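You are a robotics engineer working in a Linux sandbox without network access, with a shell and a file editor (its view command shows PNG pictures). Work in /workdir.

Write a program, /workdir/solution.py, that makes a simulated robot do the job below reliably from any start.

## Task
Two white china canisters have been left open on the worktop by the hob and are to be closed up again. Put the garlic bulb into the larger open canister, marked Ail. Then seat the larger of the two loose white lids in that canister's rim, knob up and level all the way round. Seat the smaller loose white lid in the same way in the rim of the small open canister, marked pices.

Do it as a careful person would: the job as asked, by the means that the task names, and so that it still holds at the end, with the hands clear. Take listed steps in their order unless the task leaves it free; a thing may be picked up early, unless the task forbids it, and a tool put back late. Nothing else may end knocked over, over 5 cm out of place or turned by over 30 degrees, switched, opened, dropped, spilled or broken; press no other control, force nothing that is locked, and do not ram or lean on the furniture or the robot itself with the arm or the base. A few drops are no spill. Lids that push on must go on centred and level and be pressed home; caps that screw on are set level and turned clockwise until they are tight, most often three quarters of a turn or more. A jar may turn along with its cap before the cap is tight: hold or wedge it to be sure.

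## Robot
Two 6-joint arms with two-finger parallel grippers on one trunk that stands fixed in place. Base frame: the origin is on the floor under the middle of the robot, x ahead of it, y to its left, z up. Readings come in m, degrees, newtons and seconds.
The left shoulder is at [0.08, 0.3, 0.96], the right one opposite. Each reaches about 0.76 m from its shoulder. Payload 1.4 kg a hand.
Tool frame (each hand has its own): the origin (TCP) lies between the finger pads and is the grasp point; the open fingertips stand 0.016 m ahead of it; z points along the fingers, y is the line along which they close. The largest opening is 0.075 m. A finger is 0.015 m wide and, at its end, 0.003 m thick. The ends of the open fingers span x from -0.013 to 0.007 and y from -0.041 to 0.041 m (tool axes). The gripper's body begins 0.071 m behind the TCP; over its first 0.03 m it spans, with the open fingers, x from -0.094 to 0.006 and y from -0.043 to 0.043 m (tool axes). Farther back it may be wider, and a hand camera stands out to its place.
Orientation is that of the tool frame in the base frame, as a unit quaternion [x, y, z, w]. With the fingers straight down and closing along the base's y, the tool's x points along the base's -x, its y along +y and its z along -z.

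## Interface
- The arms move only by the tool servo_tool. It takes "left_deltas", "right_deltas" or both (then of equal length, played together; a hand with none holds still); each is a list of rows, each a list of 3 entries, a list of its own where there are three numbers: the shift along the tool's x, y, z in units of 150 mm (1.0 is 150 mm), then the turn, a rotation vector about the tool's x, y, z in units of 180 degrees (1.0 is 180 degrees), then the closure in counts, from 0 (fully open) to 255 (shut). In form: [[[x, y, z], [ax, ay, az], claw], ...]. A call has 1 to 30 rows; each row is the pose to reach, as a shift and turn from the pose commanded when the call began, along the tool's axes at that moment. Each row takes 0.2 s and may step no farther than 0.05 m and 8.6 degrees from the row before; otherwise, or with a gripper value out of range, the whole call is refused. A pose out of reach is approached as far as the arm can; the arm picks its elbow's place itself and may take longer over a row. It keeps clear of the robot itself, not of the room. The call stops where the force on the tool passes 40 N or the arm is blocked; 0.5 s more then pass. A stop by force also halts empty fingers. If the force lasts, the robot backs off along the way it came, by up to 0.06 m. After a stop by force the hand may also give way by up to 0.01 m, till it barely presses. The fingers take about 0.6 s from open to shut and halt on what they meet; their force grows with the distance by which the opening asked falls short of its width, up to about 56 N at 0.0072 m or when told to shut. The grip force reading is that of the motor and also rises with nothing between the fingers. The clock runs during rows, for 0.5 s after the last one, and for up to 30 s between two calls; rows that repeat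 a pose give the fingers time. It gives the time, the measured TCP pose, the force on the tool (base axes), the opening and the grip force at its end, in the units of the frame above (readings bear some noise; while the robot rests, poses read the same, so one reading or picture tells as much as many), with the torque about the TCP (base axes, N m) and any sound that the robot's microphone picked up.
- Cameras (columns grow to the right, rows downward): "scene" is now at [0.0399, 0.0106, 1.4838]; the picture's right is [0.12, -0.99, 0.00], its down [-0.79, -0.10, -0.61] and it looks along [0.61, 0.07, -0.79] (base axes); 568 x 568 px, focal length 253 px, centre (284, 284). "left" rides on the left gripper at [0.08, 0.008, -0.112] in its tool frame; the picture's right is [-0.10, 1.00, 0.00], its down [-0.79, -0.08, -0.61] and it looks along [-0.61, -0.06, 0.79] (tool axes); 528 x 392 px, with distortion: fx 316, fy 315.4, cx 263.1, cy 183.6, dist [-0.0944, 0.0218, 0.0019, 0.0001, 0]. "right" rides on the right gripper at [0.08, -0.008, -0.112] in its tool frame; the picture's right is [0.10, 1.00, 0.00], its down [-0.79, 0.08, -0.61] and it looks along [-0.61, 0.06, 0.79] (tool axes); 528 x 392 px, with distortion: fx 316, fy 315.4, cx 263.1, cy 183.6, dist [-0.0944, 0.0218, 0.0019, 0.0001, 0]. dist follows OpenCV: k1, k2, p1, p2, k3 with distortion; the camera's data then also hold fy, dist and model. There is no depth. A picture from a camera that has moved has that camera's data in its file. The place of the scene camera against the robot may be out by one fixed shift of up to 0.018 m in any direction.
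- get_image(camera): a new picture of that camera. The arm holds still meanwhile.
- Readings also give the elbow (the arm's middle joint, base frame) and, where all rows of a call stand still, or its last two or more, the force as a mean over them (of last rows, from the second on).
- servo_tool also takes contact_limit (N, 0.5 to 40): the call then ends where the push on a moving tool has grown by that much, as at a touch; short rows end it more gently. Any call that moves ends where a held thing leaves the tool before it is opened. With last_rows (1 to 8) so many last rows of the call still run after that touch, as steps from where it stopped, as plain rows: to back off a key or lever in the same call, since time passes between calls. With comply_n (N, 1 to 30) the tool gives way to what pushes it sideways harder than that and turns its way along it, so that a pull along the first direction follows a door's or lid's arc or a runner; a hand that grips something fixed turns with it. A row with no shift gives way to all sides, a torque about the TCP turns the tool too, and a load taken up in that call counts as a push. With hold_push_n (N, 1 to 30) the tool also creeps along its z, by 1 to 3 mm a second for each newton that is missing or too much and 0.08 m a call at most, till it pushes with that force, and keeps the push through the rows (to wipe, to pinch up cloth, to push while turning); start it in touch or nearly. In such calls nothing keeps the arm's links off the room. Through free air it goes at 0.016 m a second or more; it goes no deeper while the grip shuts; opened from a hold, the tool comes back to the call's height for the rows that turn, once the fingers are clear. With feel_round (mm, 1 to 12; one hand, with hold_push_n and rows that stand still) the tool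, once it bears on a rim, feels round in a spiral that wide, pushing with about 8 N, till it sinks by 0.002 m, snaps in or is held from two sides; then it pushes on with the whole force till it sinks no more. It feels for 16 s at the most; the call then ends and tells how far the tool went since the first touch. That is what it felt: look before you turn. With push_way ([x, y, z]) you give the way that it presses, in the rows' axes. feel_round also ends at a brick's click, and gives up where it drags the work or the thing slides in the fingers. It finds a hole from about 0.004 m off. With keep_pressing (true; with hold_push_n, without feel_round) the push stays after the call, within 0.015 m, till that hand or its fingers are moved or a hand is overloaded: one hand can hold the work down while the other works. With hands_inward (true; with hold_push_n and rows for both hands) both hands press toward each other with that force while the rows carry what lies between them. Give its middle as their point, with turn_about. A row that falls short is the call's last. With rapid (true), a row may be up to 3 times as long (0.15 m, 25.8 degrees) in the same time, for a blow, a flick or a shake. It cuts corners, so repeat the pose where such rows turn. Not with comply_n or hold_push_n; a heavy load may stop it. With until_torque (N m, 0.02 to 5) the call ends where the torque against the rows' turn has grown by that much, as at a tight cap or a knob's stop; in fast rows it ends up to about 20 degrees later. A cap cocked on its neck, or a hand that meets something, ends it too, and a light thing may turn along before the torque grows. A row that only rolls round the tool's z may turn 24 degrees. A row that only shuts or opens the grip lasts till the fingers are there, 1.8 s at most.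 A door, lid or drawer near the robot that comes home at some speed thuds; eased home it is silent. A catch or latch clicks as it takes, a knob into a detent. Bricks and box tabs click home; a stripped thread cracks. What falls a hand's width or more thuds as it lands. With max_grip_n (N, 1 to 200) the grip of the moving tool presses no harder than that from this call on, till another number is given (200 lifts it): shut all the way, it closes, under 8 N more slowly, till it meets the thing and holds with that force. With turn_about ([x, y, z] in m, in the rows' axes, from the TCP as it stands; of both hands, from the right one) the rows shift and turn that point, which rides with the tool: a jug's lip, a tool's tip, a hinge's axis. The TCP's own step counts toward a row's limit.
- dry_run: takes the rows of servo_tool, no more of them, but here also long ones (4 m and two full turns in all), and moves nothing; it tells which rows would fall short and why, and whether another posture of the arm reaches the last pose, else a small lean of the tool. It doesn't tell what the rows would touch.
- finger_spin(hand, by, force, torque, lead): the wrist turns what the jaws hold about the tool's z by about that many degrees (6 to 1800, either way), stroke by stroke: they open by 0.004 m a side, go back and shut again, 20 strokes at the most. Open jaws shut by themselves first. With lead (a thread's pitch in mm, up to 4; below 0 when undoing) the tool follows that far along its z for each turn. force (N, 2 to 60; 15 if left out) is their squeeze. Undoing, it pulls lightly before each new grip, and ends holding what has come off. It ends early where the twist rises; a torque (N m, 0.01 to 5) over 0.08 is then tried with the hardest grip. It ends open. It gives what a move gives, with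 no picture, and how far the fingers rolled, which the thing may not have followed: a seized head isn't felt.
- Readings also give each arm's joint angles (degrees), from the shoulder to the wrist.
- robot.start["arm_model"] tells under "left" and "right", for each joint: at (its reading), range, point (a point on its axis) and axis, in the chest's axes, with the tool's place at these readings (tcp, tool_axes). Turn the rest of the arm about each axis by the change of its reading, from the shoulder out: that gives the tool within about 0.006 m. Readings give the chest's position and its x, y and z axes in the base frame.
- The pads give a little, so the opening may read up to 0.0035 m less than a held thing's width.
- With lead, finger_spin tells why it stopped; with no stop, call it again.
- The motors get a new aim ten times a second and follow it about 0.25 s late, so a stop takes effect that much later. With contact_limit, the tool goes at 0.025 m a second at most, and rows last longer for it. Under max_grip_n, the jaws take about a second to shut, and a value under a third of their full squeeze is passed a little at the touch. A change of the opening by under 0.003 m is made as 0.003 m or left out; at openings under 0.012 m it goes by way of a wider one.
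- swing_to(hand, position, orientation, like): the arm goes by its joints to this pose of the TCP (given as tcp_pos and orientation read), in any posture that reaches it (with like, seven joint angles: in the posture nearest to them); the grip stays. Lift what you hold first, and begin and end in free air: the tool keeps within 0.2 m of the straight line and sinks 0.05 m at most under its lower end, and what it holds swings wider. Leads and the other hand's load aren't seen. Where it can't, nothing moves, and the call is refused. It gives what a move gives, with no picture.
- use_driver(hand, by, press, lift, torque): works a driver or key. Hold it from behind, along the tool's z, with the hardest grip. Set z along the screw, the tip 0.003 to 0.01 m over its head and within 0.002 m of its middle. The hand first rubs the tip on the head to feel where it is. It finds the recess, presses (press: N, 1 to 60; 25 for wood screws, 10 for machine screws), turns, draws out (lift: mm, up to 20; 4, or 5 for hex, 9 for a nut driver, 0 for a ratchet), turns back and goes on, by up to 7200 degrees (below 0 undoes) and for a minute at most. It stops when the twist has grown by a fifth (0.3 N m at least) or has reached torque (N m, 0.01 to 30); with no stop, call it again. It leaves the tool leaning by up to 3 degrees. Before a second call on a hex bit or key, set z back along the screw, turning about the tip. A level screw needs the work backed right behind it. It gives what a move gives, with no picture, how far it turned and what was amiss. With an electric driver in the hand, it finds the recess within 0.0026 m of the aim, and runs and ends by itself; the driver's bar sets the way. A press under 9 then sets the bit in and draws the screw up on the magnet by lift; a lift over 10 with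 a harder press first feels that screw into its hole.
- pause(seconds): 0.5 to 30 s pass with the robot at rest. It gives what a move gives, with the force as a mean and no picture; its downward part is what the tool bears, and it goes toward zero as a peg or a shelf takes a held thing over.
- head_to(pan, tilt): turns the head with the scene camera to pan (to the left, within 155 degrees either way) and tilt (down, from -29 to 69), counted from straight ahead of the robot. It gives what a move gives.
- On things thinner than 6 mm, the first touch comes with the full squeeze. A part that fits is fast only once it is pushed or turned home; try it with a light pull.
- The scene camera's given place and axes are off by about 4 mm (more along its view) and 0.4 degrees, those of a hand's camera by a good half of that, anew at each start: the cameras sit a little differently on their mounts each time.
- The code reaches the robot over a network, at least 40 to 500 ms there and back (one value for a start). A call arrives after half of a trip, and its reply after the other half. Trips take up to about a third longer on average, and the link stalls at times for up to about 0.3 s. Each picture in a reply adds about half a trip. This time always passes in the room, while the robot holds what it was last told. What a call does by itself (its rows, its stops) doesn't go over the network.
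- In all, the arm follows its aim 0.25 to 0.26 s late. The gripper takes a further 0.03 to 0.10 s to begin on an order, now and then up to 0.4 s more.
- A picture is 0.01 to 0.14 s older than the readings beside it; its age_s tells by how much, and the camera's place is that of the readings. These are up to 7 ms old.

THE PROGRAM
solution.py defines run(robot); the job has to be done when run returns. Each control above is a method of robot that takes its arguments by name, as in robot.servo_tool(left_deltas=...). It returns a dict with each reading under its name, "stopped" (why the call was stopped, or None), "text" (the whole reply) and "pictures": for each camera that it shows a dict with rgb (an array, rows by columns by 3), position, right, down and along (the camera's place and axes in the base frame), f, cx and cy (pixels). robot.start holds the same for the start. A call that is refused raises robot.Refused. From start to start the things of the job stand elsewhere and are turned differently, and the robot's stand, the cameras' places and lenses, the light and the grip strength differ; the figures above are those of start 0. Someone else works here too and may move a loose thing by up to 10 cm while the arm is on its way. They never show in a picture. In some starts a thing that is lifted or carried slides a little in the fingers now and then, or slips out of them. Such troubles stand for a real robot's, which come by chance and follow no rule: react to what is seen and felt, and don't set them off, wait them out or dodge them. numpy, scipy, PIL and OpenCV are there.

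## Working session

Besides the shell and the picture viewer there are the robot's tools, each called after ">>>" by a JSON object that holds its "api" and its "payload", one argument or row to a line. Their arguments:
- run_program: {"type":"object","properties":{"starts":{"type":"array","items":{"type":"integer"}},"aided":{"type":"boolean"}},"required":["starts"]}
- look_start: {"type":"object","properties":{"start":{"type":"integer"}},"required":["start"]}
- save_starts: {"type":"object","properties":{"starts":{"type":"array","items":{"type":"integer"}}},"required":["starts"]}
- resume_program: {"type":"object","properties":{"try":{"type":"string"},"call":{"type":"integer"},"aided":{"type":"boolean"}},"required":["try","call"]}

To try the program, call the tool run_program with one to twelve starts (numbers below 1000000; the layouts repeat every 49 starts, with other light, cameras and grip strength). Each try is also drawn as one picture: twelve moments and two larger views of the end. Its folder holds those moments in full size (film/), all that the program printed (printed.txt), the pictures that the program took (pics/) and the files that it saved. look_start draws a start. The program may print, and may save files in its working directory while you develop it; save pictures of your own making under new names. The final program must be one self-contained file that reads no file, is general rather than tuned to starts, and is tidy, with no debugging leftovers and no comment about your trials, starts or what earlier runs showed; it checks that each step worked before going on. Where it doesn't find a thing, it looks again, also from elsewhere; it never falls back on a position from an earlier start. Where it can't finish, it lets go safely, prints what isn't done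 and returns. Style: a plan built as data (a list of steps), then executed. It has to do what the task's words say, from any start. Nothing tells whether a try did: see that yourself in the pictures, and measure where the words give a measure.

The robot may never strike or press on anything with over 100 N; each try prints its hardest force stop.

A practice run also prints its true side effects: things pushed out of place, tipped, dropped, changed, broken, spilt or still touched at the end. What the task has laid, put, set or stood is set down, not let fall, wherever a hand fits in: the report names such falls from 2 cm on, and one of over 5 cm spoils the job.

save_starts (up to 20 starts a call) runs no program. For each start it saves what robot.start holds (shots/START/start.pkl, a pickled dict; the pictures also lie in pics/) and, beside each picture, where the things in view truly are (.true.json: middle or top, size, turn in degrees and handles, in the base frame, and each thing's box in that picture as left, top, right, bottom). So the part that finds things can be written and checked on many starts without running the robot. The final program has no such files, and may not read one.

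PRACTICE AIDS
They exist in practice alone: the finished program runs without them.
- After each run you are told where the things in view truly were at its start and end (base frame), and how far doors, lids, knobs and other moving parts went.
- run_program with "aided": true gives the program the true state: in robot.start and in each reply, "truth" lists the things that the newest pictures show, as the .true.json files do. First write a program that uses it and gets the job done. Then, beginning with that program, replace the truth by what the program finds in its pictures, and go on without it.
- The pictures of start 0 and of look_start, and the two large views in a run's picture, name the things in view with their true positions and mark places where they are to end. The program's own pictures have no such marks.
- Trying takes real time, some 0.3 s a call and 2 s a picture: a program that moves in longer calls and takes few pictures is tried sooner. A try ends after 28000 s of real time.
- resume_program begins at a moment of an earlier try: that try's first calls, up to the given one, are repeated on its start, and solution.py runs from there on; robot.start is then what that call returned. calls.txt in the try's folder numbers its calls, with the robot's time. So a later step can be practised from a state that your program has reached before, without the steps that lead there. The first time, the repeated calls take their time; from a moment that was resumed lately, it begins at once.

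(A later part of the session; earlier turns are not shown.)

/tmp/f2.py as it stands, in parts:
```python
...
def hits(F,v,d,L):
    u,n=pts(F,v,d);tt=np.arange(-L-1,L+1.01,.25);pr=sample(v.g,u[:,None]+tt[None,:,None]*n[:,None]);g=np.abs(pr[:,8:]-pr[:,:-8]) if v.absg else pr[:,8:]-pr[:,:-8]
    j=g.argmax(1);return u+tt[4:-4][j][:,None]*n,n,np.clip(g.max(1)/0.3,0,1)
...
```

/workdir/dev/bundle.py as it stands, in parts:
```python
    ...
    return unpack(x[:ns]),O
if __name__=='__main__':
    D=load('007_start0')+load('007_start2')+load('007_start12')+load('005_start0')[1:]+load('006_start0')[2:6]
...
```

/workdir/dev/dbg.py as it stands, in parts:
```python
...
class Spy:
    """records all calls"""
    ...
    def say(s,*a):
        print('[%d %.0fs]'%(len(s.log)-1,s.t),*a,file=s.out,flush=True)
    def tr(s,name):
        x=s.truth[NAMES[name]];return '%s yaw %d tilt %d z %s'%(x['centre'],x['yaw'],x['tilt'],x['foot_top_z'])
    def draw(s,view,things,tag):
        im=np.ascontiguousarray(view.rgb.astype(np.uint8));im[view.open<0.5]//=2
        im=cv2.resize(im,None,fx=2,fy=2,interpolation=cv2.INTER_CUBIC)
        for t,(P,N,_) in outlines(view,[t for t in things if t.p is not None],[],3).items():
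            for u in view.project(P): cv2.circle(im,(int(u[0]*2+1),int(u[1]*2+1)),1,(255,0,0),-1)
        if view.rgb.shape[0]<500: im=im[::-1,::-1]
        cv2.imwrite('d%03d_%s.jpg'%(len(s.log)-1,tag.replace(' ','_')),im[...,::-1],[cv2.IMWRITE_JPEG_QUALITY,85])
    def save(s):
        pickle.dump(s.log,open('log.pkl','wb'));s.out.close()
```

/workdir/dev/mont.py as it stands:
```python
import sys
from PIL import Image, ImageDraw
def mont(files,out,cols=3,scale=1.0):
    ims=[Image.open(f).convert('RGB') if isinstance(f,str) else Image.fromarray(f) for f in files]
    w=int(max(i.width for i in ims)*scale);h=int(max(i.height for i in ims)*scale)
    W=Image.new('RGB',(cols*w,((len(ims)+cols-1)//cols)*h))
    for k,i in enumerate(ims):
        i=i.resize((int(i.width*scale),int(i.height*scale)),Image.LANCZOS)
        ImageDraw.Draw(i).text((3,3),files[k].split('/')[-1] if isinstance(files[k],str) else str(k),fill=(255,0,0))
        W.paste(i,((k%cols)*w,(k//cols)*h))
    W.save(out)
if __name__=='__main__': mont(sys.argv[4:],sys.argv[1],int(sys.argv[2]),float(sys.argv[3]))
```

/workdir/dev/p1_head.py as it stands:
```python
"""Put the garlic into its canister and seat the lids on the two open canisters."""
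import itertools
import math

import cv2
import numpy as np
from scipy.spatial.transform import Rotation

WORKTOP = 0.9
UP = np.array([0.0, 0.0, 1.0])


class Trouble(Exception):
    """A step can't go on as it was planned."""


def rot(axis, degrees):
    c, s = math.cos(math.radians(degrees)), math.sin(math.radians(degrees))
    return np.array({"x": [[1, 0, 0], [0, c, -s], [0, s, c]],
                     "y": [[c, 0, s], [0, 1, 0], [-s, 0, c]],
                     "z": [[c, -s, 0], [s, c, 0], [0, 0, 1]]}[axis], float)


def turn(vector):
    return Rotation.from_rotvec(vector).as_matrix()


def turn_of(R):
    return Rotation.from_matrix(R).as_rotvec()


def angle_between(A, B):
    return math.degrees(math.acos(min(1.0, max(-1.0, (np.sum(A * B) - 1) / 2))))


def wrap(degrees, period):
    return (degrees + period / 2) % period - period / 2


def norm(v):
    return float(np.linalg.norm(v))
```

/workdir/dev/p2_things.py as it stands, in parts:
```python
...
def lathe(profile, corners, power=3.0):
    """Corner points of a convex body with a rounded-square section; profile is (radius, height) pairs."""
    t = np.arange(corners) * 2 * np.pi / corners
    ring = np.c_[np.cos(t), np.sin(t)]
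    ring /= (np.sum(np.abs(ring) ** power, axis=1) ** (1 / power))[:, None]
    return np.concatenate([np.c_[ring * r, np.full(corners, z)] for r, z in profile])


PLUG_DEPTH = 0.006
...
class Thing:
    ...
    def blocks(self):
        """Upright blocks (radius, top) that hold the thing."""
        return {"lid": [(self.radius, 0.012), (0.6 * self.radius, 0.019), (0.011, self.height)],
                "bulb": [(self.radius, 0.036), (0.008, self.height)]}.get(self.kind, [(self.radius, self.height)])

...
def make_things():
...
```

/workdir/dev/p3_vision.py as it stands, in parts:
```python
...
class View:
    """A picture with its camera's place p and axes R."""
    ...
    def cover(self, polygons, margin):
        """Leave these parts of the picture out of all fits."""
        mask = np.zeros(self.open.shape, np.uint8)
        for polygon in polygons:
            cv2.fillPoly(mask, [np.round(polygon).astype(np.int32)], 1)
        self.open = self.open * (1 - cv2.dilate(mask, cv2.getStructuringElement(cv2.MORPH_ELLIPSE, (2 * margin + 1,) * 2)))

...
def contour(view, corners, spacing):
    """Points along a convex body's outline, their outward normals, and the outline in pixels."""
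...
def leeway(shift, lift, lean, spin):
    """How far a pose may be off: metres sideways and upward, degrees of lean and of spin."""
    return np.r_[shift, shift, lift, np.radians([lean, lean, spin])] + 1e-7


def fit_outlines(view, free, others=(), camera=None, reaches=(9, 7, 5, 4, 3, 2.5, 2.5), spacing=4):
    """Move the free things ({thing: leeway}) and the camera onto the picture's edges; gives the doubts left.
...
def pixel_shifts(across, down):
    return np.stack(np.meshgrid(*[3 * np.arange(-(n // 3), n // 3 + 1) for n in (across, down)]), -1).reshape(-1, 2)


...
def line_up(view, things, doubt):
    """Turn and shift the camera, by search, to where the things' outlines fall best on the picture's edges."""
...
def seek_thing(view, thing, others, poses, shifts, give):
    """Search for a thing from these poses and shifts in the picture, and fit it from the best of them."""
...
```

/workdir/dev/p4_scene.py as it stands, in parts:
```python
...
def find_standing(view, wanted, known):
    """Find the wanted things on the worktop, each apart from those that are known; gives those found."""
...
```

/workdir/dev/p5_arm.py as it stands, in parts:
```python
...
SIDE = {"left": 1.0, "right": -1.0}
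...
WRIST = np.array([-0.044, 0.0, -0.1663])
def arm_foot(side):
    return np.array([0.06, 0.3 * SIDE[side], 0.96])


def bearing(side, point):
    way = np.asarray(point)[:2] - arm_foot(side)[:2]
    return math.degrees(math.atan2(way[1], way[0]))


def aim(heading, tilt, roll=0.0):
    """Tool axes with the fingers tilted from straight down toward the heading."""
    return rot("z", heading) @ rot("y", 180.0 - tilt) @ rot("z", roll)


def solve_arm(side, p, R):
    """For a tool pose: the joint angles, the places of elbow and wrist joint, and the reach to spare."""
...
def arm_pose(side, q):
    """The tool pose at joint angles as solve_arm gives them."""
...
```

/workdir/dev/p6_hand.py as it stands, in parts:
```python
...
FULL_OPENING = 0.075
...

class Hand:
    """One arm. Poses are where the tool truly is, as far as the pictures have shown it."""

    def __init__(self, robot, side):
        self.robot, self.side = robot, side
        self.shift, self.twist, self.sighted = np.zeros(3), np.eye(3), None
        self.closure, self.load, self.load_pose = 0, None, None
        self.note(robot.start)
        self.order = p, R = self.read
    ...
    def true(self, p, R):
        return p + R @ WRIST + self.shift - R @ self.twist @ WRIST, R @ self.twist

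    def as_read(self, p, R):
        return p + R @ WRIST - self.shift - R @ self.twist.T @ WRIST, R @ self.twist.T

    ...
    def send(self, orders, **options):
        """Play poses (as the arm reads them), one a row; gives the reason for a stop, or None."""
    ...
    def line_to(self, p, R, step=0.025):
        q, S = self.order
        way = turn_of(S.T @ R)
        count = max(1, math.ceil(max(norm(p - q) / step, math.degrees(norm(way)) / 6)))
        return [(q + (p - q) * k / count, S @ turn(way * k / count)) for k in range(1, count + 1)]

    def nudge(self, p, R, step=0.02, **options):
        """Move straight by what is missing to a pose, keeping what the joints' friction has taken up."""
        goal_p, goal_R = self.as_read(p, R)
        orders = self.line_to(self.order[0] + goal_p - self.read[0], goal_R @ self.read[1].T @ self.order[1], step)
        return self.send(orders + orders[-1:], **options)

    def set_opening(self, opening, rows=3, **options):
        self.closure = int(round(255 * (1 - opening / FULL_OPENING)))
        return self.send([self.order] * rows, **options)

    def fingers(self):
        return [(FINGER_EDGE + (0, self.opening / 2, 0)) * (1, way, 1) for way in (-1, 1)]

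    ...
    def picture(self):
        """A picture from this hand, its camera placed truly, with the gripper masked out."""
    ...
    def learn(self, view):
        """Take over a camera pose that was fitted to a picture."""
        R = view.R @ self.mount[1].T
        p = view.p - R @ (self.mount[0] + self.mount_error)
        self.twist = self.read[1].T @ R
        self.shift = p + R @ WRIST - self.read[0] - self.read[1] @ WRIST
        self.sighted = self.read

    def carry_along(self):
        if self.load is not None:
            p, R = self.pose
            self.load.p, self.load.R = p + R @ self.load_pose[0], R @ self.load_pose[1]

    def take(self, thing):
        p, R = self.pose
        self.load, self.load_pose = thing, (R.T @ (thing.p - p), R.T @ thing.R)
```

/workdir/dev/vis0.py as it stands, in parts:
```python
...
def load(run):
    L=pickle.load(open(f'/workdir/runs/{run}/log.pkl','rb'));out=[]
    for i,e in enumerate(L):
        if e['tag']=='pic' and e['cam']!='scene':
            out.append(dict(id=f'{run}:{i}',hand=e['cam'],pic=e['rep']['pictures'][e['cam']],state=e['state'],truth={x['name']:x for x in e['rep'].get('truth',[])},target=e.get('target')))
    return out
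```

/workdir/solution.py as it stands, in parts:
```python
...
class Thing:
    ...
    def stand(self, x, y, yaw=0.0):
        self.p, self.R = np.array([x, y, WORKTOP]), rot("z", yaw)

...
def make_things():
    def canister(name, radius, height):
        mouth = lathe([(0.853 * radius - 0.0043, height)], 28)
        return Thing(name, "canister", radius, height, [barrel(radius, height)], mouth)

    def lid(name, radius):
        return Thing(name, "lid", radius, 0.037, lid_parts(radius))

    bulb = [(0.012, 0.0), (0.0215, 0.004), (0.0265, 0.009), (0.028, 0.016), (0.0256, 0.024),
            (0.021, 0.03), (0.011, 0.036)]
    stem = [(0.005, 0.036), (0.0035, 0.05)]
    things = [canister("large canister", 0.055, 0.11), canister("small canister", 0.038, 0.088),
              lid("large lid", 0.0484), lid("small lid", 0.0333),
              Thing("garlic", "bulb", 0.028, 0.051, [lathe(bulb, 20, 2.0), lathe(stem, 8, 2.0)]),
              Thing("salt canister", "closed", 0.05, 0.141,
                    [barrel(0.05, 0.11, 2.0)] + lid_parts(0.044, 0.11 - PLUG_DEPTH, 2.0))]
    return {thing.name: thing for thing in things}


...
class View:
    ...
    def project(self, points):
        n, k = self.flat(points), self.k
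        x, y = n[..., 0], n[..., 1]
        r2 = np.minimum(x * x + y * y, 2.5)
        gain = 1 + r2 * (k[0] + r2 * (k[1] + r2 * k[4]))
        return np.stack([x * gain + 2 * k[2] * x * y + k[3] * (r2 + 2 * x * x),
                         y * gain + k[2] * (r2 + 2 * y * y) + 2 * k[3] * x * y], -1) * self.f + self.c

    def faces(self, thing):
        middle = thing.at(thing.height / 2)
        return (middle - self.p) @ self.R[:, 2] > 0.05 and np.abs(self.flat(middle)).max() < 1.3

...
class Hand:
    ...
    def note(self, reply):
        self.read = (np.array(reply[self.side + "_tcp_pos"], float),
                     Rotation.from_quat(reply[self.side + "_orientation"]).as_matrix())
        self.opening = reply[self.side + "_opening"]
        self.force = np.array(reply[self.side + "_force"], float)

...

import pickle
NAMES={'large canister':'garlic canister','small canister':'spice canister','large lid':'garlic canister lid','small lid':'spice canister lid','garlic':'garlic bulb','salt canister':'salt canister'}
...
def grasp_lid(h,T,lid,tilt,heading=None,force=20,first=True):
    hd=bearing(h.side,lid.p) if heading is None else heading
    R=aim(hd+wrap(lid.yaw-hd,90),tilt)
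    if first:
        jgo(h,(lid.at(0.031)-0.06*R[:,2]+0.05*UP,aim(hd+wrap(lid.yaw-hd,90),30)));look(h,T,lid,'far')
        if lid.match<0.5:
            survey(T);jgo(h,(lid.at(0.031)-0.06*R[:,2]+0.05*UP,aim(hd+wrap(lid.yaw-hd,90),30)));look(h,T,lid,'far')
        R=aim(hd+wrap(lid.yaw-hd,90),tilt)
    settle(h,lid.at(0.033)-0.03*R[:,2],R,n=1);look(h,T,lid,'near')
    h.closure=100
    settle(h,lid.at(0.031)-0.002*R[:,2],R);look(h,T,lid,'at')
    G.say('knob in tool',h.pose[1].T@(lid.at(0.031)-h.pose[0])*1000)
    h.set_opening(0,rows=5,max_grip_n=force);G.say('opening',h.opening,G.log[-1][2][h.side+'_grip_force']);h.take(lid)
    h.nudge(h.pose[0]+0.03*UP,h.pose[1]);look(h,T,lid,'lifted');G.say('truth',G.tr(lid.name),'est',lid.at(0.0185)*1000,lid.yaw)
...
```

```bash
cd /workdir/dev; cat > p7_room.py <<'E'
# ---------------------------------------------------------------- room for a hand, and ways through it

LANE = 0.41
CRUISE = [(0.46, 1.08, 50), (0.38, 1.10, 42), (0.30, 1.11, 35), (0.50, 1.12, 65), (0.40, 1.15, 60)]


def home_pose(side):
    p = np.array([0.33, 0.35 * SIDE[side], 1.10])
    return p, aim(bearing(side, p), 35)


def hand_balls(hand, opening):
    """Balls (x, y, z, radius in the tool's axes) that hold the fingers, the gripper, its camera and its load."""
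    half = opening / 2
    paired = [(0.0, half + 0.002, 0.014, 0.005), (-0.003, half + 0.003, 0.002, 0.008),
              (-0.008, half + 0.005, -0.014, 0.013), (-0.016, half + 0.006, -0.034, 0.021),
              (-0.005, half + 0.015, -0.048, 0.011), (-0.02, 0.03, -0.08, 0.028), (-0.07, 0.03, -0.08, 0.028)]
    balls = [(x, way * y, z, r) for x, y, z, r in paired for way in (-1, 1)]
    balls += [(-0.044, 0.0, z, 0.042) for z in (-0.125, -0.17, -0.22)]
    balls += [(0.08, 0.008 * SIDE[hand.side], -0.116, 0.016), (0.05, 0.0, -0.128, 0.014), (0.02, 0.0, -0.128, 0.014)]
    return np.array(balls)


def load_balls(hand):
    thing, (p, R) = hand.load, hand.load_pose
    if thing.kind == "bulb":
        return np.r_[p + 0.022 * R[:, 2], thing.radius][None]
    return np.c_[p + lathe([(thing.radius - 0.006, PLUG_DEPTH)], 12) @ R.T, np.full(12, 0.007)]


def room(poses, balls, things):
    """For each pose, the gap between the balls and the worktop, and between them and the things."""
    centres = np.array([p for p, _ in poses])[:, None] + balls[:, :3] @ np.array([R.T for _, R in poses])
    gaps = np.ones(centres.shape[:2])
    for thing in things:
        flat = np.abs((centres[..., :2] - thing.p[:2]) @ rot("z", thing.yaw)[:2, :2])
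        power = 3 if thing.square else 2
        span = np.linalg.norm(flat, axis=2) + 1e-9
        stretch = span / (np.sum(flat ** power, 2) ** (1 / power) + 1e-9)
        for radius, top in thing.blocks():
            gaps = np.minimum(gaps, np.hypot(np.maximum(span - radius * stretch, 0),
                                             np.maximum(centres[..., 2] - thing.p[2] - top, 0)))
    lanes = np.maximum(LANE, np.array([abs(p[1]) for p, _ in poses]) + 0.07)[:, None]
    gaps = np.minimum(gaps, np.where(centres[..., 0] > 0.3, lanes + 0.03 - np.abs(centres[..., 1]), 1))
    return np.min(centres[..., 2] - WORKTOP - balls[:, 3], 1), np.min(gaps - balls[:, 3], 1)


def strain(hand, p, R):
    """How hard a pose is for the arm; infinite where it is out of reach."""
    q, _, spare = solve_arm(hand.side, *hand.as_read(p, R))
    if spare < 0.003 or abs(q[3]) > 86 or abs(q[4]) > 80 or abs(q[5]) > 110 or q[2] > 150:
        return math.inf
    return max(0.0, 0.02 - spare) * 150 + max(0.0, q[3] - 76) * 0.2 + (q[4] / 35) ** 2


def joint_path(side, *poses, step=0.04):
    """Poses, one a row, that turn the joints evenly from each of these to the next."""
    path = []
    for first, last in zip(poses, poses[1:]):
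        a, b = solve_arm(side, *first)[0], solve_arm(side, *last)[0]
        coarse = [arm_pose(side, a + (b - a) * share) for share in np.linspace(0, 1, 5)]
        longest = max(max(norm(u[0] - v[0]) / step, angle_between(u[1], v[1]) / 7) for u, v in zip(coarse, coarse[1:]))
        count = math.ceil(4 * longest * math.pi / 2) + 1
        path += [arm_pose(side, a + (b - a) * (1 - math.cos(math.pi * k / count)) / 2) for k in range(1, count + 1)]
    return path


def find_route(hand, goal, things, margin=0.035):
    """Orders that bring the hand to a pose, past the things with the margin or else with the widest gap."""
    balls = hand_balls(hand, max(hand.opening, FULL_OPENING * (1 - hand.closure / 255)))
    if hand.load is not None:
        balls = np.r_[balls, load_balls(hand)]
    start, end = hand.order, hand.as_read(*goal)

    def gaps(orders):
        return np.minimum(*room([hand.true(*order) for order in orders], balls, things))

    ends = [arm_foot(hand.side), hand.read[0], end[0]]
    first, last = (bearing(hand.side, p) for p in ends[1:])
    cruising = [[(np.r_[ends[0][:2] + r * rot("z", swing)[:2, 0], z], aim(swing, tilt)) for r, z, tilt in CRUISE]
                for swing in (first, (first + last) / 2, last)]
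    detours = [[]] + [[via] for vias in zip(*cruising) for via in vias] + [[a, b] for a, _, b in zip(*cruising)]
    wanted, best = np.minimum(margin, gaps([start, end])), None
    for vias in detours:
        path = joint_path(hand.side, start, *vias, end)
        places = np.array([p for p, _ in path])
        needed = np.minimum(margin, np.minimum(*(gap - 0.002 + 0.15 * np.linalg.norm(places - p, axis=1)
                                                 for gap, p in zip(wanted, ends[1:]))))
        lack = max(0.0, np.max(needed - gaps(path)))
        if best is None or lack * 3000 + len(path) < best[0]:
            best = lack * 3000 + len(path), path
        if lack == 0 and not vias:
            break
    return best[1] + best[1][-1:]


def ways(hand, point, things, opening, tilts, ahead=0.002):
    """The tool's headings and tilts that bring its pads to a point, as rows of heading, tilt and cost."""
    base = bearing(hand.side, point)
    found = []
    for off, tilt in itertools.product(range(-60, 61, 6), tilts):
        R = aim(base + off, tilt)
        cost = strain(hand, point - ahead * R[:, 2], R)
        if cost < math.inf:
            found.append((base + off, tilt, cost, R))
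    if not found:
        return np.zeros((0, 3))
    balls = hand_balls(hand, opening)
    (floor, gap), (_, gap_before) = (room([(point - back * R[:, 2] + lift * UP, R) for *_, R in found], balls, things)
                                     for back, lift in ((ahead, 0.0), (0.03, 0.015)))
    gap = np.minimum(gap, gap_before)
    rows = np.array([row[:3] for row in found])
    rows[:, 2] += np.maximum(0, 0.025 - gap) * 250 + np.maximum(0, 0.01 - floor) * 150
    return rows[(gap > 0.004) & (floor > 0.001)]


E
cat > p8_job.py <<'E'
# ---------------------------------------------------------------- the robot at its work

GRIPS = {"lid": dict(height=0.029, opening=0.048, force=25, widths=(0.011, 0.028), tilts=(25, 35, 42, 48, 52, 56, 59)),
         "bulb": dict(height=0.018, opening=0.075, force=14, widths=(0.035, 0.068), tilts=(20, 30, 38, 45, 50, 53))}


class Job:
    def __init__(self, robot):
        self.robot = robot
        self.hands = [Hand(robot, side) for side in SIDE]
        self.things = make_things()
        self.head = None

    def standing(self, *but):
        held = [hand.load for hand in self.hands]
        return [t for t in self.things.values() if t.p is not None and t not in held and t not in but]

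    def raise_hands(self):
        for hand in self.hands:
            p, _ = hand.order
            orders = hand.line_to(np.array([p[0] - 0.03, p[1], WORKTOP + 0.09]), aim(0, 5))
            hand.send(orders + joint_path(hand.side, orders[-1], home_pose(hand.side)))

    def survey(self):
        self.head = View(self.robot.get_image(camera="scene")["pictures"]["scene"])
        return find_standing(self.head, list(self.things.values()), [])

    def check_move(self, hand, stopped):
        hand.carry_along()
        if hand.load is not None and hand.opening < GRIPS[hand.load.kind]["widths"][0]:
            lost, hand.load = hand.load, None
            lost.p = None
            raise Trouble(f"the {lost.name} slipped out of the {hand.side} hand")
        if stopped and stopped != "out of reach":
            raise Trouble(f"the {hand.side} hand was {stopped}")

    def travel(self, hand, p, R):
        self.check_move(hand, hand.send(find_route(hand, (p, R), self.standing())))

    def settle(self, hand, p, R, tries=3, within=0.0012):
        """Move straight to a pose, and again by what is missing."""
        for _ in range(tries):
            if norm(hand.pose[0] - p) > within or angle_between(hand.pose[1], R) > 1.5:
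                self.check_move(hand, hand.nudge(p, R))

    def find_load(self, hand, view):
        """Fit the held thing anew; it may have slid or swung in the fingers."""
        thing, (p, R) = hand.load, hand.pose
        hand.carry_along()
        before = thing.p, thing.R
        give = leeway(0.005, 0.005, 8, 10) if thing.kind == "lid" else leeway(0.005, 0.005, 0, 0)
        fit_outlines(view, {thing: give})
        if thing.match < 0.8:
            swings = [turn(math.radians(a) * R[:, 1]) for a in (range(-28, 29, 7) if thing.kind == "lid" else (0,))]
            poses = [(p + S @ (before[0] - p) + d * view.R[:, 2], S @ before[1])
                     for S in swings for d in (-0.012, -0.006, 0, 0.006, 0.012)]
            seek_thing(view, thing, (), poses, pixel_shifts(15, 54), give)
        if thing.match > 0.45:
            hand.take(thing)
        hand.carry_along()
        view.cover([contour(view, thing.p + part @ thing.R.T, 9)[2] for part in thing.parts], 4)

    def look(self, hand):
        """Fit the hand's camera and the things in its sight to a new picture; gives those that were seen."""
        view, doubt = hand.picture(), hand.doubt
        if hand.load is not None:
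            self.find_load(hand, view)
        before = {t: (t.p, t.R) for t in self.standing()}
        camera = doubt * leeway(0.01, 0.01, 2.5, 2.5), hand.pose[0] + hand.pose[1] @ WRIST, view.p, view.R
        if doubt > 0.3:
            line_up(view, list(before), doubt)
        left = fit_outlines(view, {t: leeway(0.003, 0, 0, t.yaw_doubt * t.square) for t in before}, (), camera)
        seen = [t for t in before if t.match > 0.6 and t.shown > 0.1]
        for thing in before:
            if thing in seen:
                thing.yaw_doubt = max(1.0, math.degrees(left[thing][5]))
            else:
                thing.p, thing.R = before[thing]
        if seen:
            hand.learn(view)
            hand.carry_along()
        return seen

    def viewpoint(self, hand, thing, p, heading, tilt):
        """A pose short of p, well clear of everything, from which the hand's camera sees the thing."""
        balls = hand_balls(hand, FULL_OPENING) if hand.load is None else np.r_[hand_balls(hand, hand.opening), load_balls(hand)]
        best = None
        for back, lift, less in itertools.product((0.05, 0.08, 0.11, 0.14), (0.035, 0.05, 0.07, 0.09), (0, 8, 16, 24, 32)):
            pose = q, R = p - back * rot("z", heading)[:, 0] + lift * UP, aim(heading, tilt - less)
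            sight = (R @ hand.mount[1]).T @ (thing.at(0.6 * thing.height) - q - R @ hand.mount[0])
            gap = min(min(room([pose], balls, self.standing())))[0]
            cost = (strain(hand, q, R) + max(0.0, 0.04 - gap) * 400 + max(0.0, -sight[1] / sight[2] - 0.25) * 25
                    + less / 16 + back * 12 + lift * 8)
            if best is None or cost < best[0]:
                best = cost, pose
        if best[0] == math.inf:
            raise Trouble(f"the {hand.side} hand can't get a view of the {thing.name}")
        return best[1]

    def see(self, hand, thing):
        if thing not in self.look(hand):
            raise Trouble(f"the {thing.name} isn't where it was")

    def pick(self, hand, thing, choose):
        """Take a thing in the way (heading, tilt) that choose gives."""
        grip = GRIPS[thing.kind]
        hand.closure = 0
        self.travel(hand, *self.viewpoint(hand, thing, thing.at(grip["height"]), *choose()))
        self.see(hand, thing)
        R = aim(*choose())
        self.settle(hand, thing.at(grip["height"] + 0.015) - 0.03 * R[:, 2], R, tries=1)
        self.see(hand, thing)
        hand.closure = closure_for(grip["opening"])
        for _ in range(2):
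            self.settle(hand, thing.at(grip["height"]) - 0.002 * R[:, 2], R)
            self.see(hand, thing)
            if norm(thing.at(grip["height"]) - 0.002 * R[:, 2] - hand.pose[0]) < 0.003:
                break
        hand.set_opening(0, rows=5, max_grip_n=grip["force"])
        if not grip["widths"][0] < hand.opening < grip["widths"][1]:
            raise Trouble(f"the {hand.side} hand didn't get hold of the {thing.name}")
        hand.take(thing)
        self.settle(hand, hand.pose[0] + 0.035 * UP - 0.01 * R[:, 2], R, tries=1)
        self.look(hand)
E
python3 - <<'E'
s=open('p6_hand.py').read()
s=s.replace("""        self.closure = int(round(255 * (1 - opening / FULL_OPENING)))
""","""        self.closure = closure_for(opening)
""").replace('''class Hand:''','''def closure_for(opening):
    return round(255 * (1 - opening / FULL_OPENING))


class Hand:''')
open('p6_hand.py','w').write(s)
E
cat > hooks.py <<'E'

def _hook(cls,name,after=None,before=None):
    f=getattr(cls,name)
    def g(self,*a,**k):
        if before: before(self,*a,**k)
        r=f(self,*a,**k)
        if after: after(self,r,*a,**k)
        return r
    setattr(cls,name,g)
def _pic(h,v): h.lastview=v
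_hook(Hand,'picture',_pic)
def _sent(h,r,orders,**k):
    q,_,sp=solve_arm(h.side,*orders[-1])
    G.say('  send',h.side,len(orders),(r or '')[:70],'err',(h.read[0]-orders[-1][0])*1000,'%.1fdeg'%angle_between(h.read[1],orders[-1][1]),'spare %.0f q4 %.0f'%(sp*1000,q[3]),'F',h.force,'op %.1f'%(h.opening*1000),k or '')
_hook(Hand,'send',_sent)
def tilt_of(R): return math.degrees(math.acos(-R[2,2]))
def _look(j,seen,h):
    G.say('look',h.side,' '.join('%s%s:%.2f/%.2f'%(t.name[0]+t.name.split()[-1][0],'' if t in seen else '?',t.match,t.shown) for t in j.standing() if t.shown>0.05),'shift',h.shift*1000,'twist',np.degrees(turn_of(h.twist)),'tilt %.0f'%tilt_of(h.pose[1]),
      '' if h.load is None else 'LOAD %.2f %.2f grip %s lean %.1f yaw %.0f'%(h.load.match,h.load.shown,1000*(h.load_pose[0]+h.load_pose[1]@[0,0,GRIPS[h.load.kind]['height']]),h.load.lean,h.load.yaw)+(' TRUE '+G.tr(h.load.name) if G.truth else ''))
    G.draw(h.lastview,list(j.things.values()),h.side)
_hook(Job,'look',_look)
def _survey(j,r,*a,**k):
    G.say('survey',' '.join('%s(%.0f,%.0f,%.0f)%.2f'%(t.name[0]+t.name.split()[-1][0],t.p[0]*1000,t.p[1]*1000,t.yaw,getattr(t,'merit',0)) for t in j.things.values() if t.p is not None))
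_hook(Job,'survey',_survey)
def spy(robot):
    global G
    G=Spy(robot);return G
E
cat > mk.sh <<'E'
#!/bin/bash
cd /workdir/dev; cat p1_head.py p2_things.py p3_vision.py p4_scene.py p5_arm.py p6_hand.py p7_room.py p8_job.py dbg.py hooks.py "$@" > ../solution.py; python3 -m py_compile ../solution.py
E
cat > e5.py <<'E'
def run(robot):
    try:
        j=Job(spy(robot));j.raise_hands();j.survey();T=j.things;h=j.hands[0];g=T['garlic'];can=T['large canister']
        def choose():
            w=ways(h,g.at(0.018),j.standing(g),0.075,GRIPS['bulb']['tilts']);w[:,2]+=np.abs(w[:,1]-40)/15;return w[w[:,2].argmin(),:2]
        j.pick(h,g,choose)
        top=can.at(can.height+0.02)
        w=ways(h,top,j.standing(can),0.055,range(40,90,5));w[:,2]+=w[:,1]/20;hd,tilt=w[w[:,2].argmin(),:2];G.say('place',hd,tilt)
        j.travel(h,*j.viewpoint(h,can,top+0.01*UP,hd,tilt));j.look(h)
        R=aim(hd,tilt)
        def at(z): return can.at(can.height+z)-R@(h.load_pose[0]+0.018*h.load_pose[1][:,2])
        j.settle(h,at(0.04),R);j.look(h);j.settle(h,at(0.015),R);j.look(h)
        h.set_opening(0.075);h.load=None;g.p=None;G.get_image(camera='left');G.say('released',G.tr('garlic'))
        j.settle(h,h.pose[0]+0.03*UP-0.03*R[:,2],R,tries=1);j.look(h);j.travel(h,*home_pose('left'));G.get_image(camera='scene')
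    except Trouble as e: print(e)
    finally: G.save()
E
./mk.sh e5.py
```

```text
(no output)
```

>>> {"api": "run_program", "payload": {
  "starts": [18],
  "aided": true
}}

```text
start 18: the program crashed; ended at 7 s after 3 calls; force stops 0; side effects: none; picture: runs/010_start18/film.png
truly, at the start (base frame, m): garlic bulb middle [0.49, 0.228, 0.926], turned -153.0 degrees; garlic canister middle [0.574, -0.027, 0.955], turned -68.0 degrees; garlic canister lid middle [0.445, 0.049, 0.918], turned -45.0 degrees; spice canister lid middle [0.383, 0.14, 0.918], turned -179.0 degrees; spice canister middle [0.602, 0.148, 0.944], turned 84.0 degrees; dishwasher program dial middle [0.459, -0.102, 0.777], turned to 0.0 degrees (shut 0.0, open 240.0); dishwasher power button middle [0.423, -0.053, 0.771], slid to -0.0 (shut 0.0, open 0.002); dishwasher start button middle [0.664, -0.294, 0.771], slid to -0.0 (shut 0.0, open 0.002); salt canister middle [0.75, -0.071, 0.955], turned -135.0 degrees; salt canister lid middle [0.75, -0.071, 1.022], turned -135.0 degrees
truly, at the end (base frame, m): garlic bulb middle [0.49, 0.228, 0.926], turned -153.0 degrees; garlic canister middle [0.574, -0.027, 0.955], turned -68.0 degrees; garlic canister lid middle [0.445, 0.049, 0.918], turned -45.0 degrees; spice canister lid middle [0.383, 0.14, 0.918], turned -179.0 degrees; spice canister middle [0.602, 0.148, 0.944], turned 84.0 degrees; dishwasher program dial middle [0.459, -0.102, 0.777], turned to 0.0 degrees (shut 0.0, open 240.0)
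truly, parts that move: dishwasher program dial turns from 0 (shut) to 240 (open) degrees: 0 at the start, 0 to 0 on the way, 0 at the end; dishwasher power button slides from 0 (shut) to 2 (open) mm: -0 at the start, -0 to -0 on the way, -0 at the end; dishwasher start button slides from 0 (shut) to 2 (open) mm: -0 at the start, -0 to -0 on the way, -0 at the end
Traceback (most recent call last):
  File "solution.py", line 919, in run
    j.pick(h,g,choose)
    ~~~~~~^^^^^^^^^^^^
  File "solution.py", line 843, in pick
    self.travel(hand, *self.viewpoint(hand, thing, thing.at(grip["height"]), *choose()))
                       ~~~~~~~~~~~~~~^^^^^^^^^^^^^^^^^^^^^^^^^^^^^^^^^^^^^^^^^^^^^^^^^^
  File "solution.py", line 826, in viewpoint
    gap = min(min(room([pose], balls, self.standing())))[0]
          ~~~~~~~~~~~~~~~~~~~~~~~~~~~~~~~~~~~~~~~~~~~~~~^^^
IndexError: invalid index to scalar variable.
```

```bash
cd /workdir/dev; sed -i 's/gap = min(min(room(\[pose\], balls, self.standing())))\[0\]/gap = np.min(room([pose], balls, self.standing()))/' p8_job.py
cat > fake.py <<'E'
"""crude stand-in robot: python3 fake.py START... ; runs ../solution.py in /tmp/fake/START"""
import sys,os,pickle,time,traceback,numpy as np,cv2,math,io,contextlib
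from scipy.spatial.transform import Rotation
src=open('/workdir/solution.py').read()
TR=pickle.load(open('/tmp/truths.pkl','rb'))
NM={'large canister':'garlic canister','small canister':'spice canister','large lid':'garlic canister lid','small lid':'spice canister lid','garlic':'garlic bulb','salt canister':'salt canister'}
class Refused(Exception): pass
class Fake:
    Refused=Refused
    def __init__(s,n,M):
        s.M=M;s.rng=np.random.default_rng(n);st=pickle.load(open(f'/workdir/shots/{n%49}/start.pkl','rb'));s.st=st;s.t=0;s.calls=0;s.hits={}
        s.T=M['make_things']()
        for k,t in list(s.T.items()):
            if NM[k] in TR[n%49]: x=TR[n%49][NM[k]];t.stand(*x['centre'][:2],x['yaw'])
            else: del s.T[k]
        s.H={h:M['Hand'](type('R',(),{'start':st}),h) for h in('left','right')}
        for h in s.H.values(): h.shift=s.rng.normal(0,.004,3);h.twist=M['turn'](s.rng.normal(0,.025,3));h.op=.075
        s.cam={k:v for k,v in st['pictures']['scene'].items() if k!='rgb'};s.sshift=s.rng.normal(0,.007,3)*(1,1,0)
        s.start=dict(st);s.start.pop('truth',0);s.start['pictures']=dict(st['pictures'],scene=s.get_image('scene')['pictures']['scene'])
    def truth(s):
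        return [dict(name=NM[k],centre=np.round(t.at(t.height/2),3).tolist(),yaw=t.yaw,tilt=t.lean,foot_top_z=0) for k,t in s.T.items()]
    def reply(s,stopped=None,text=''):
        r=dict(stopped=stopped,text=text,time=s.t,truth=s.truth())
        for k,h in s.H.items():
            r[k+'_tcp_pos']=h.read[0].tolist();r[k+'_orientation']=Rotation.from_matrix(h.read[1]).as_quat().tolist();r[k+'_opening']=h.op;r[k+'_force']=[0,0,0];r[k+'_grip_force']=0
        return r
    def servo_tool(s,left_deltas=None,right_deltas=None,**k):
        M=s.M;s.calls+=1;text=''
        for side,rows in(('left',left_deltas),('right',right_deltas)):
            if rows is None: continue
            h=s.H[side];p0,R0=h.order;prev=h.order
            if not 0<len(rows)<=30: raise Refused('rows')
            for d,a,c in rows:
                p,R=p0+R0@np.array(d)*.15,R0@M['turn'](np.array(a)*np.pi)
                if np.linalg.norm(p-prev[0])>.05 or M['angle_between'](R,prev[1])>8.6 or not 0<=c<=255: raise Refused('step')
                prev=p,R;q,_,sp=M['solve_arm'](side,p,R);s.t+=.2
                if sp<0 or abs(q[3])>88.5: text='out of reach';h.order=h.read;break
                h.order=h.read=p,R;h.carry_along();op=.075*(1-c/255);P,Q=h.pose
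                if h.load is None:
                    for t in s.T.values():
                        if t.kind in('lid','bulb'):
                            for z,w in ((.029,.0172),) if t.kind=='lid' else ((.018,.052),(.043,.007)):
                                if op<w<=h.op and np.linalg.norm(t.at(z)-P)<.013 and h.load is None: h.take(t);h.w=w
                if h.load is not None and op>h.w:
                    t=h.load;h.load=None;z=.9
                    for c_ in s.T.values():
                        if c_.kind=='canister' and np.linalg.norm(c_.p[:2]-t.p[:2])<.03: z=.9+(c_.height-.006 if t.kind=='lid' else .005)
                    s.hits['fall '+t.name]=round(t.p[2]-z,3);t.stand(*t.p[:2],t.yaw);t.p[2]=z
                h.op=max(op,h.w) if h.load is not None else op
                B=M['hand_balls'](h,h.op)
                if P[0]>.35 or P[2]>.95:
                  for t in s.T.values():
                    if t is not h.load and np.linalg.norm(t.p[:2]-P[:2])>.035:
                        f,g=M['room']([(P,Q)],B if h.load is None else np.r_[B,M['load_balls'](h)],[t])
                        if g[0]<0: s.hits[t.name]=min(s.hits.get(t.name,0),round(float(g[0]),3))
                        if f[0]<0 and P[2]>.9: s.hits['top']=min(s.hits.get('top',0),round(float(f[0]),3))
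        s.t+=.6;return s.reply(None,text)
    def pause(s,seconds): return s.reply()
    def head_to(s,pan,tilt):
        r=s.M['rot'];R=r('z',pan)@r('y',tilt);s.cam.update(along=R[:,0],right=-R[:,1],down=-R[:,2]);return s.reply()
    def get_image(s,camera):
        M=s.M;s.calls+=1
        if camera=='scene':
            pic=dict(s.cam,rgb=np.zeros((568,568,3),np.uint8));v=M['View'](pic);v.p=v.p+s.sshift
        else:
            h=s.H[camera];pic=dict(s.st['pictures'][camera]);p,R=h.read;C=R@h.mount[1]
            pic.update(position=p+R@h.mount[0],right=C[:,0],down=C[:,1],along=C[:,2]);v=M['View'](pic);p,R=h.pose;v.p,v.R=p+R@h.mount[0],R@h.mount[1]
        im=np.zeros(v.rgb.shape,np.uint8);im[:]=(205,160,95)
        if camera=='scene':
            o=s.st['pictures']['scene']['rgb']
            if s.cam['along'] is s.st['pictures']['scene']['along']:
                w=M['wood_of'](M['View'](s.st['pictures']['scene']));im[cv2.morphologyEx(w,cv2.MORPH_CLOSE,np.ones((45,45)))<.5]=(40,40,45)
        def fill(poly,c): cv2.fillPoly(im,[np.round(poly*16).astype(np.int32)],c,cv2.LINE_AA,4);
        for t in sorted(s.T.values(),key=lambda t:-np.linalg.norm(t.at(t.height)-v.p)):
            if not v.faces(t) or(t.kind=='bulb' and abs(t.p[2]-.905)<1e-6): continue
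            for part in t.parts:
                P=M['contour'](v,t.p+part@t.R.T,9)[2];fill(P+(P.mean(0)-P)/np.linalg.norm(P.mean(0)-P,axis=1)[:,None]*.6,(235,235,240))
            if t.mouth is not None and v.p[2]>t.at(t.height)[2]: fill(M['contour'](v,t.p+t.mouth@t.R.T,9)[2],(140,145,155))
        if camera!='scene':
            h.opening=h.op
            for e in h.fingers(): fill(v.project(p+e@R.T),(15,15,15))
        pic['rgb']=im;return dict(stopped=None,text='',pictures={camera:pic},truth=s.truth())
def one(n):
    os.makedirs(f'/tmp/fake/{n}',exist_ok=True);os.chdir(f'/tmp/fake/{n}');os.system('rm -f *');M={};exec(compile(src,'/workdir/solution.py','exec'),M);M0={};exec(src.split('import pickle')[0],M0)
    F=Fake(n,M0);t=time.process_time();o=io.StringIO()
    with contextlib.redirect_stdout(o):
        try: M['run'](F)
        except Exception: print(traceback.format_exc()[-900:])
    T=F.T;d=lambda a,b:'%.0f/%.0f'%(1000*np.linalg.norm(T[a].p[:2]-T[b].p[:2]),M0['wrap'](T[a].yaw-T[b].yaw,90))
    return f"{n} cpu {time.process_time()-t:.0f} t {F.t:.0f} calls {F.calls} g {d('garlic','large canister').split('/')[0]} L {d('large lid','large canister')} l {d('small lid','small canister')} { {k:float(v) for k,v in F.hits.items() if not(k.startswith('fall') and abs(v)<.01)} } {o.getvalue().strip()}"
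if __name__=='__main__':
    import multiprocessing as mp
    cv2.setNumThreads(1)
    with mp.Pool(2) as P:
        for r in P.imap(one,[int(a) for a in sys.argv[1:]]): print(r,flush=True)
E
./mk.sh e5.py; export OMP_NUM_THREADS=1; python3 fake.py 18; cut -c1-220 /tmp/fake/18/dbg.txt
```

```text
18 cpu 8 t 29 calls 25 g 4 L 150/23 l 219/7 {'top': -0.01, 'fall garlic': 0.102} 
[1 3s]   send left 14  err [0. 0. 0.] 0.0deg spare 123 q4 67 F [0. 0. 0.] op 75.0 
[2 7s]   send right 14  err [0. 0. 0.] 0.0deg spare 123 q4 67 F [0. 0. 0.] op 75.0 
[3 7s] survey lc(570,-25,23)0.78 sc(598,150,82)0.80 ll(442,51,46)0.99 sl(380,142,2)0.99 gg(486,230,0)0.99 sc(747,-69,-0)0.88
[4 9s]   send left 10  err [0. 0. 0.] 0.0deg spare 168 q4 34 F [0. 0. 0.] op 75.0 
[5 9s] look left lc:0.99/0.36 sc:0.99/0.64 ll:0.97/0.46 sl:0.99/0.32 gg:0.99/1.00 shift [-3.8 -3.7  2.1] twist [-1.6  3.   1.4] tilt 35 
[6 11s]   send left 4  err [0. 0. 0.] 0.0deg spare 166 q4 23 F [0. 0. 0.] op 75.0 
[7 11s] look left lc:0.98/0.24 sc:0.99/0.42 ll:0.98/0.14 gg:0.99/1.00 sc?:0.97/0.08 shift [-4.1 -3.5  2. ] twist [-1.6  2.9  1.4] tilt 38 
[8 12s]   send left 4  err [0. 0. 0.] 0.0deg spare 172 q4 16 F [0. 0. 0.] op 75.0 
[9 12s] look left lc:0.98/0.17 sc:1.00/0.13 gg:0.99/0.86 shift [-4.3 -3.4  1.9] twist [-1.6  2.9  1.4] tilt 38 
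[10 14s]   send left 5  err [0. 0. 0.] 0.0deg spare 172 q4 16 F [0. 0. 0.] op 52.0 {'max_grip_n': 14}
[11 15s]   send left 4  err [0. 0. 0.] 0.0deg spare 153 q4 25 F [0. 0. 0.] op 52.0 
[12 15s] look left lc:0.98/0.23 sc:0.99/0.41 ll:1.00/0.11 sc:0.97/0.18 shift [-4.2 -3.4  1.5] twist [-1.6  2.8  1.3] tilt 38 LOAD 0.86 0.69 grip [ 0.  -0.1  2. ] lean 0.0 yaw 0 TRUE [0.484, 0.229, 0.968] yaw -153 tilt 0 
[12 15s] place -32.46949262990967 50.0
[13 18s]   send left 11  err [ 0. -0.  0.] 0.0deg spare 35 q4 62 F [0. 0. 0.] op 52.0 
[14 18s] look left lc:0.99/0.39 sc:0.98/0.61 sc:0.97/0.23 shift [-2.9 -1.9  1.9] twist [-1.3  3.   1.4] tilt 34 LOAD 0.47 0.69 grip [ 0.5 -0.1  1.6] lean 4.2 yaw -23 TRUE [0.456, 0.048, 1.081] yaw -176 tilt 4 z 0
[15 20s]   send left 9  err [ 0. -0.  0.] 0.0deg spare 8 q4 46 F [0. 0. 0.] op 52.0 
[16 20s] look left lc:0.96/0.48 sc:0.97/0.23 shift [-2.8 -2.8  2.5] twist [-1.4  3.1  1.3] tilt 50 LOAD 0.84 0.69 grip [ 0.1 -0.1  2. ] lean 11.8 yaw -23 TRUE [0.572, -0.027, 1.058] yaw -175 tilt 12 z 0
[17 22s]   send left 3  err [ 0. -0.  0.] 0.0deg spare 22 q4 36 F [0. 0. 0.] op 52.0 
[18 22s] look left lc:0.99/0.28 sc:0.98/0.11 shift [-3.  -2.8  2.4] twist [-1.5  3.   1.4] tilt 50 LOAD 0.99 0.68 grip [ 0.  -0.1  2.1] lean 12.0 yaw -23 TRUE [0.572, -0.026, 1.032] yaw -175 tilt 12 z 0
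[19 23s]   send left 3  err [ 0. -0.  0.] 0.0deg spare 22 q4 36 F [0. 0. 0.] op 75.0 
[20 23s] released [0.577, -0.029, 0.93] yaw -175 tilt 0 z 0
[21 24s]   send left 4  err [ 0. -0.  0.] 0.0deg spare 14 q4 46 F [0. 0. 0.] op 75.0 
[22 24s] look left lc:0.95/0.40 sc:0.97/0.57 shift [-2.8 -2.8  2. ] twist [-1.4  3.   1.4] tilt 50 
[23 29s]   send left 22  err [-0. -0.  0.] 0.0deg spare 127 q4 63 F [0. 0. 0.] op 75.0 
```

>>> {"api": "run_program", "payload": {
  "starts": [18],
  "aided": true
}}

```text
start 18: the program ran to its end; ended at 22 s after 7 calls; force stops 0; side effects: none; picture: runs/011_start18/film.png
truly, at the start (base frame, m): garlic bulb middle [0.49, 0.228, 0.926], turned -153.0 degrees; garlic canister middle [0.574, -0.027, 0.955], turned -68.0 degrees; garlic canister lid middle [0.445, 0.049, 0.918], turned -45.0 degrees; spice canister lid middle [0.383, 0.14, 0.918], turned -179.0 degrees; spice canister middle [0.602, 0.148, 0.944], turned 84.0 degrees; dishwasher program dial middle [0.459, -0.102, 0.777], turned to 0.0 degrees (shut 0.0, open 240.0); dishwasher power button middle [0.423, -0.053, 0.771], slid to -0.0 (shut 0.0, open 0.002); dishwasher start button middle [0.664, -0.294, 0.771], slid to -0.0 (shut 0.0, open 0.002); salt canister middle [0.75, -0.071, 0.955], turned -135.0 degrees; salt canister lid middle [0.75, -0.071, 1.022], turned -135.0 degrees
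truly, at the end (base frame, m): garlic bulb middle [0.49, 0.228, 0.926], turned -153.0 degrees; garlic canister middle [0.574, -0.027, 0.955], turned -68.0 degrees; garlic canister lid middle [0.445, 0.049, 0.918], turned -45.0 degrees; spice canister lid middle [0.383, 0.14, 0.918], turned -179.0 degrees; spice canister middle [0.602, 0.148, 0.944], turned 84.0 degrees; bottle of apple juice middle [0.747, 0.122, 1.0], turned -164.0 degrees; bottle of walnut oil middle [0.792, 0.184, 0.985], turned -110.0 degrees; dishwasher program dial middle [0.459, -0.102, 0.777], turned to 0.0 degrees (shut 0.0, open 240.0); bottle of plum brandy middle [0.853, 0.228, 1.01], turned -116.0 degrees; salt canister middle [0.75, -0.071, 0.955], turned -135.0 degrees; salt canister lid middle [0.75, -0.071, 1.022], turned -135.0 degrees; bottle of cider middle [0.867, 0.117, 1.045], turned -109.0 degrees; bottle of vinegar middle [0.898, 0.29, 0.99], turned -138.0 degrees
truly, parts that move: dishwasher program dial turns from 0 (shut) to 240 (open) degrees: 0 at the start, 0 to 0 on the way, 0 at the end; dishwasher power button slides from 0 (shut) to 2 (open) mm: -0 at the start, -0 to -0 on the way, -0 at the end; dishwasher start button slides from 0 (shut) to 2 (open) mm: -0 at the start, -0 to -0 on the way, -0 at the end
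the garlic isn't where it was
```

```bash
cd /workdir/runs/011_start18; cut -c1-260 dbg.txt; python3 ../../dev/mont.py /tmp/m.png 3 0.5 $(ls d0*.jpg | tail -6)
```

```text
[1 4s]   send left 14  err [-1.4 -0.  -5.7] 1.4deg spare 123 q4 67 F [3.3 0.4 0.4] op 75.1 
[2 7s]   send right 14  err [ 0.1  0.9 -0.6] 0.7deg spare 123 q4 67 F [ 1.1 -0.2  1.4] op 75.1 
[3 7s] survey lc(567,-38,21)0.81 sc(594,136,85)0.84 ll(439,39,44)0.99 sl(377,129,1)0.99 gg(485,217,0)0.88 sc(741,-82,-0)0.84
[4 16s]   send left 11  err [0.2 0.3 3.9] 0.5deg spare 167 q4 34 F [-0.5  0.8  0.7] op 75.1 
[5 16s] look left lc?:0.49/0.51 sc:0.64/0.70 ll?:0.60/0.50 sl:0.99/0.26 gg:0.68/1.00 shift [-3.7 -5.4 -1.7] twist [ 0.5  1.2 -2.1] tilt 37 
[6 22s]   send left 4  err [-5.1 -1.  -1.4] 0.9deg spare 162 q4 26 F [-3.7 -0.5  0.7] op 75.1 
[7 22s] look left lc?:0.11/0.27 sc?:0.30/0.41 ll:0.65/0.22 sl:0.67/0.11 gg?:0.55/1.00 shift [-4.9 -5.1 -2.1] twist [ 0.9  0.9 -2. ] tilt 37 
```

View /tmp/m.png

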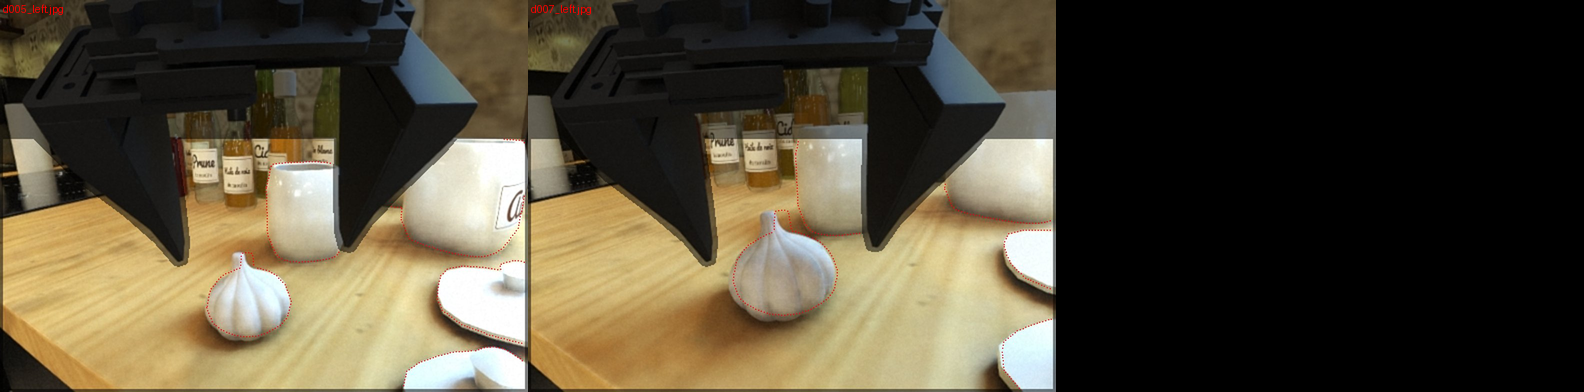

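View /workdir/runs/011_start18/d005_left.jpg

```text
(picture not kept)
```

```bash
cd /workdir/dev; cat > rp.py <<'E'
"""helpers to replay logged pictures"""
import pickle,os,sys
import numpy as np
exec(open('/workdir/solution.py').read().split('def run(robot)')[0])
class Rep:
    Refused=Exception
    def __init__(s,run): s.L=pickle.load(open(f'/workdir/runs/{run}/log.pkl','rb'));s.start=s.L[0][2];s.i=0
    def get_image(s,camera): return s.L[s.i][2]
def at(j,r,i):
    """bring the job to call i"""
    r.i=i
    for k in range(i,-1,-1):
        if 'left_tcp_pos' in r.L[k][2]:
            for h in j.hands: h.note(r.L[k][2])
            break
E
cat > /tmp/t1.py <<'E'
exec(open('/workdir/dev/rp.py').read());os.chdir('/tmp')
r=Rep('011_start18');j=Job(spy(r));G.out=sys.stdout
at(j,r,3);j.survey();h=j.hands[0]
print({x['name']:(x['centre'],x.get('size')) for x in r.L[5][2]['truth'] if 'garlic' in x['name']})
for i in (5,7):
    at(j,r,i);v=h.picture();print('mount',h.mount_error*1000,np.sqrt(np.diag(np.linalg.inv(h.mount_weight)))*1000)
    T=make_things();S=[]
    for t in T.values():
        x=G.truth.get(NAMES[t.name])
        if x: t.stand(*x['centre'][:2],x['yaw']);S.append(t)
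    cam=leeway(.03,.03,6,6),h.pose[0]+h.pose[1]@WRIST,v.p,v.R
    line_up(v,S,1.6)
    for k in range(3): fit_outlines(v,{t:leeway(0.0005,0,0,0.5) for t in S},(),cam)
    h.learn(v);print(h.shift*1000,np.degrees(turn_of(h.twist)),[(t.name,round(t.match,2)) for t in S]);G.draw(v,S,'true%d'%i)
E
cd /tmp; rm -f d00*true*; python3 t1.py; ls d00*true*; python3 /workdir/dev/mont.py /tmp/m.png 2 0.75 d00*true*
```

```text
[1 0s] survey lc(567,-38,21)0.81 sc(594,136,85)0.84 ll(439,39,44)0.99 sl(377,129,1)0.99 gg(485,217,0)0.88 sc(741,-82,-0)0.84
{'garlic bulb': ([0.49, 0.228, 0.926], [0.056, 0.056, 0.051]), 'garlic canister': ([0.574, -0.027, 0.955], [0.11, 0.11, 0.11]), 'garlic canister lid': ([0.445, 0.049, 0.918], [0.097, 0.092, 0.037])}
mount [-0.8 -0.4 -1.3] [0.3 0.1 0.6]
[ 2.2  3.2 -0.9] [ 0.   1.3 -2.6] [('large canister', 0.49), ('small canister', 0.65), ('large lid', 0.94), ('small lid', 0.99), ('garlic', 0.71), ('salt canister', 0.01)]
mount [-0.7 -0.4 -1.4] [0.2 0.1 0.4]
[ 0.3  2.7 -5. ] [ 0.4  0.2 -2.4] [('large canister', 0.08), ('small canister', 0.3), ('large lid', 0.52), ('small lid', 0.64), ('garlic', 0.54), ('salt canister', 0.0)]
d002_true5.jpg
d003_true7.jpg
```

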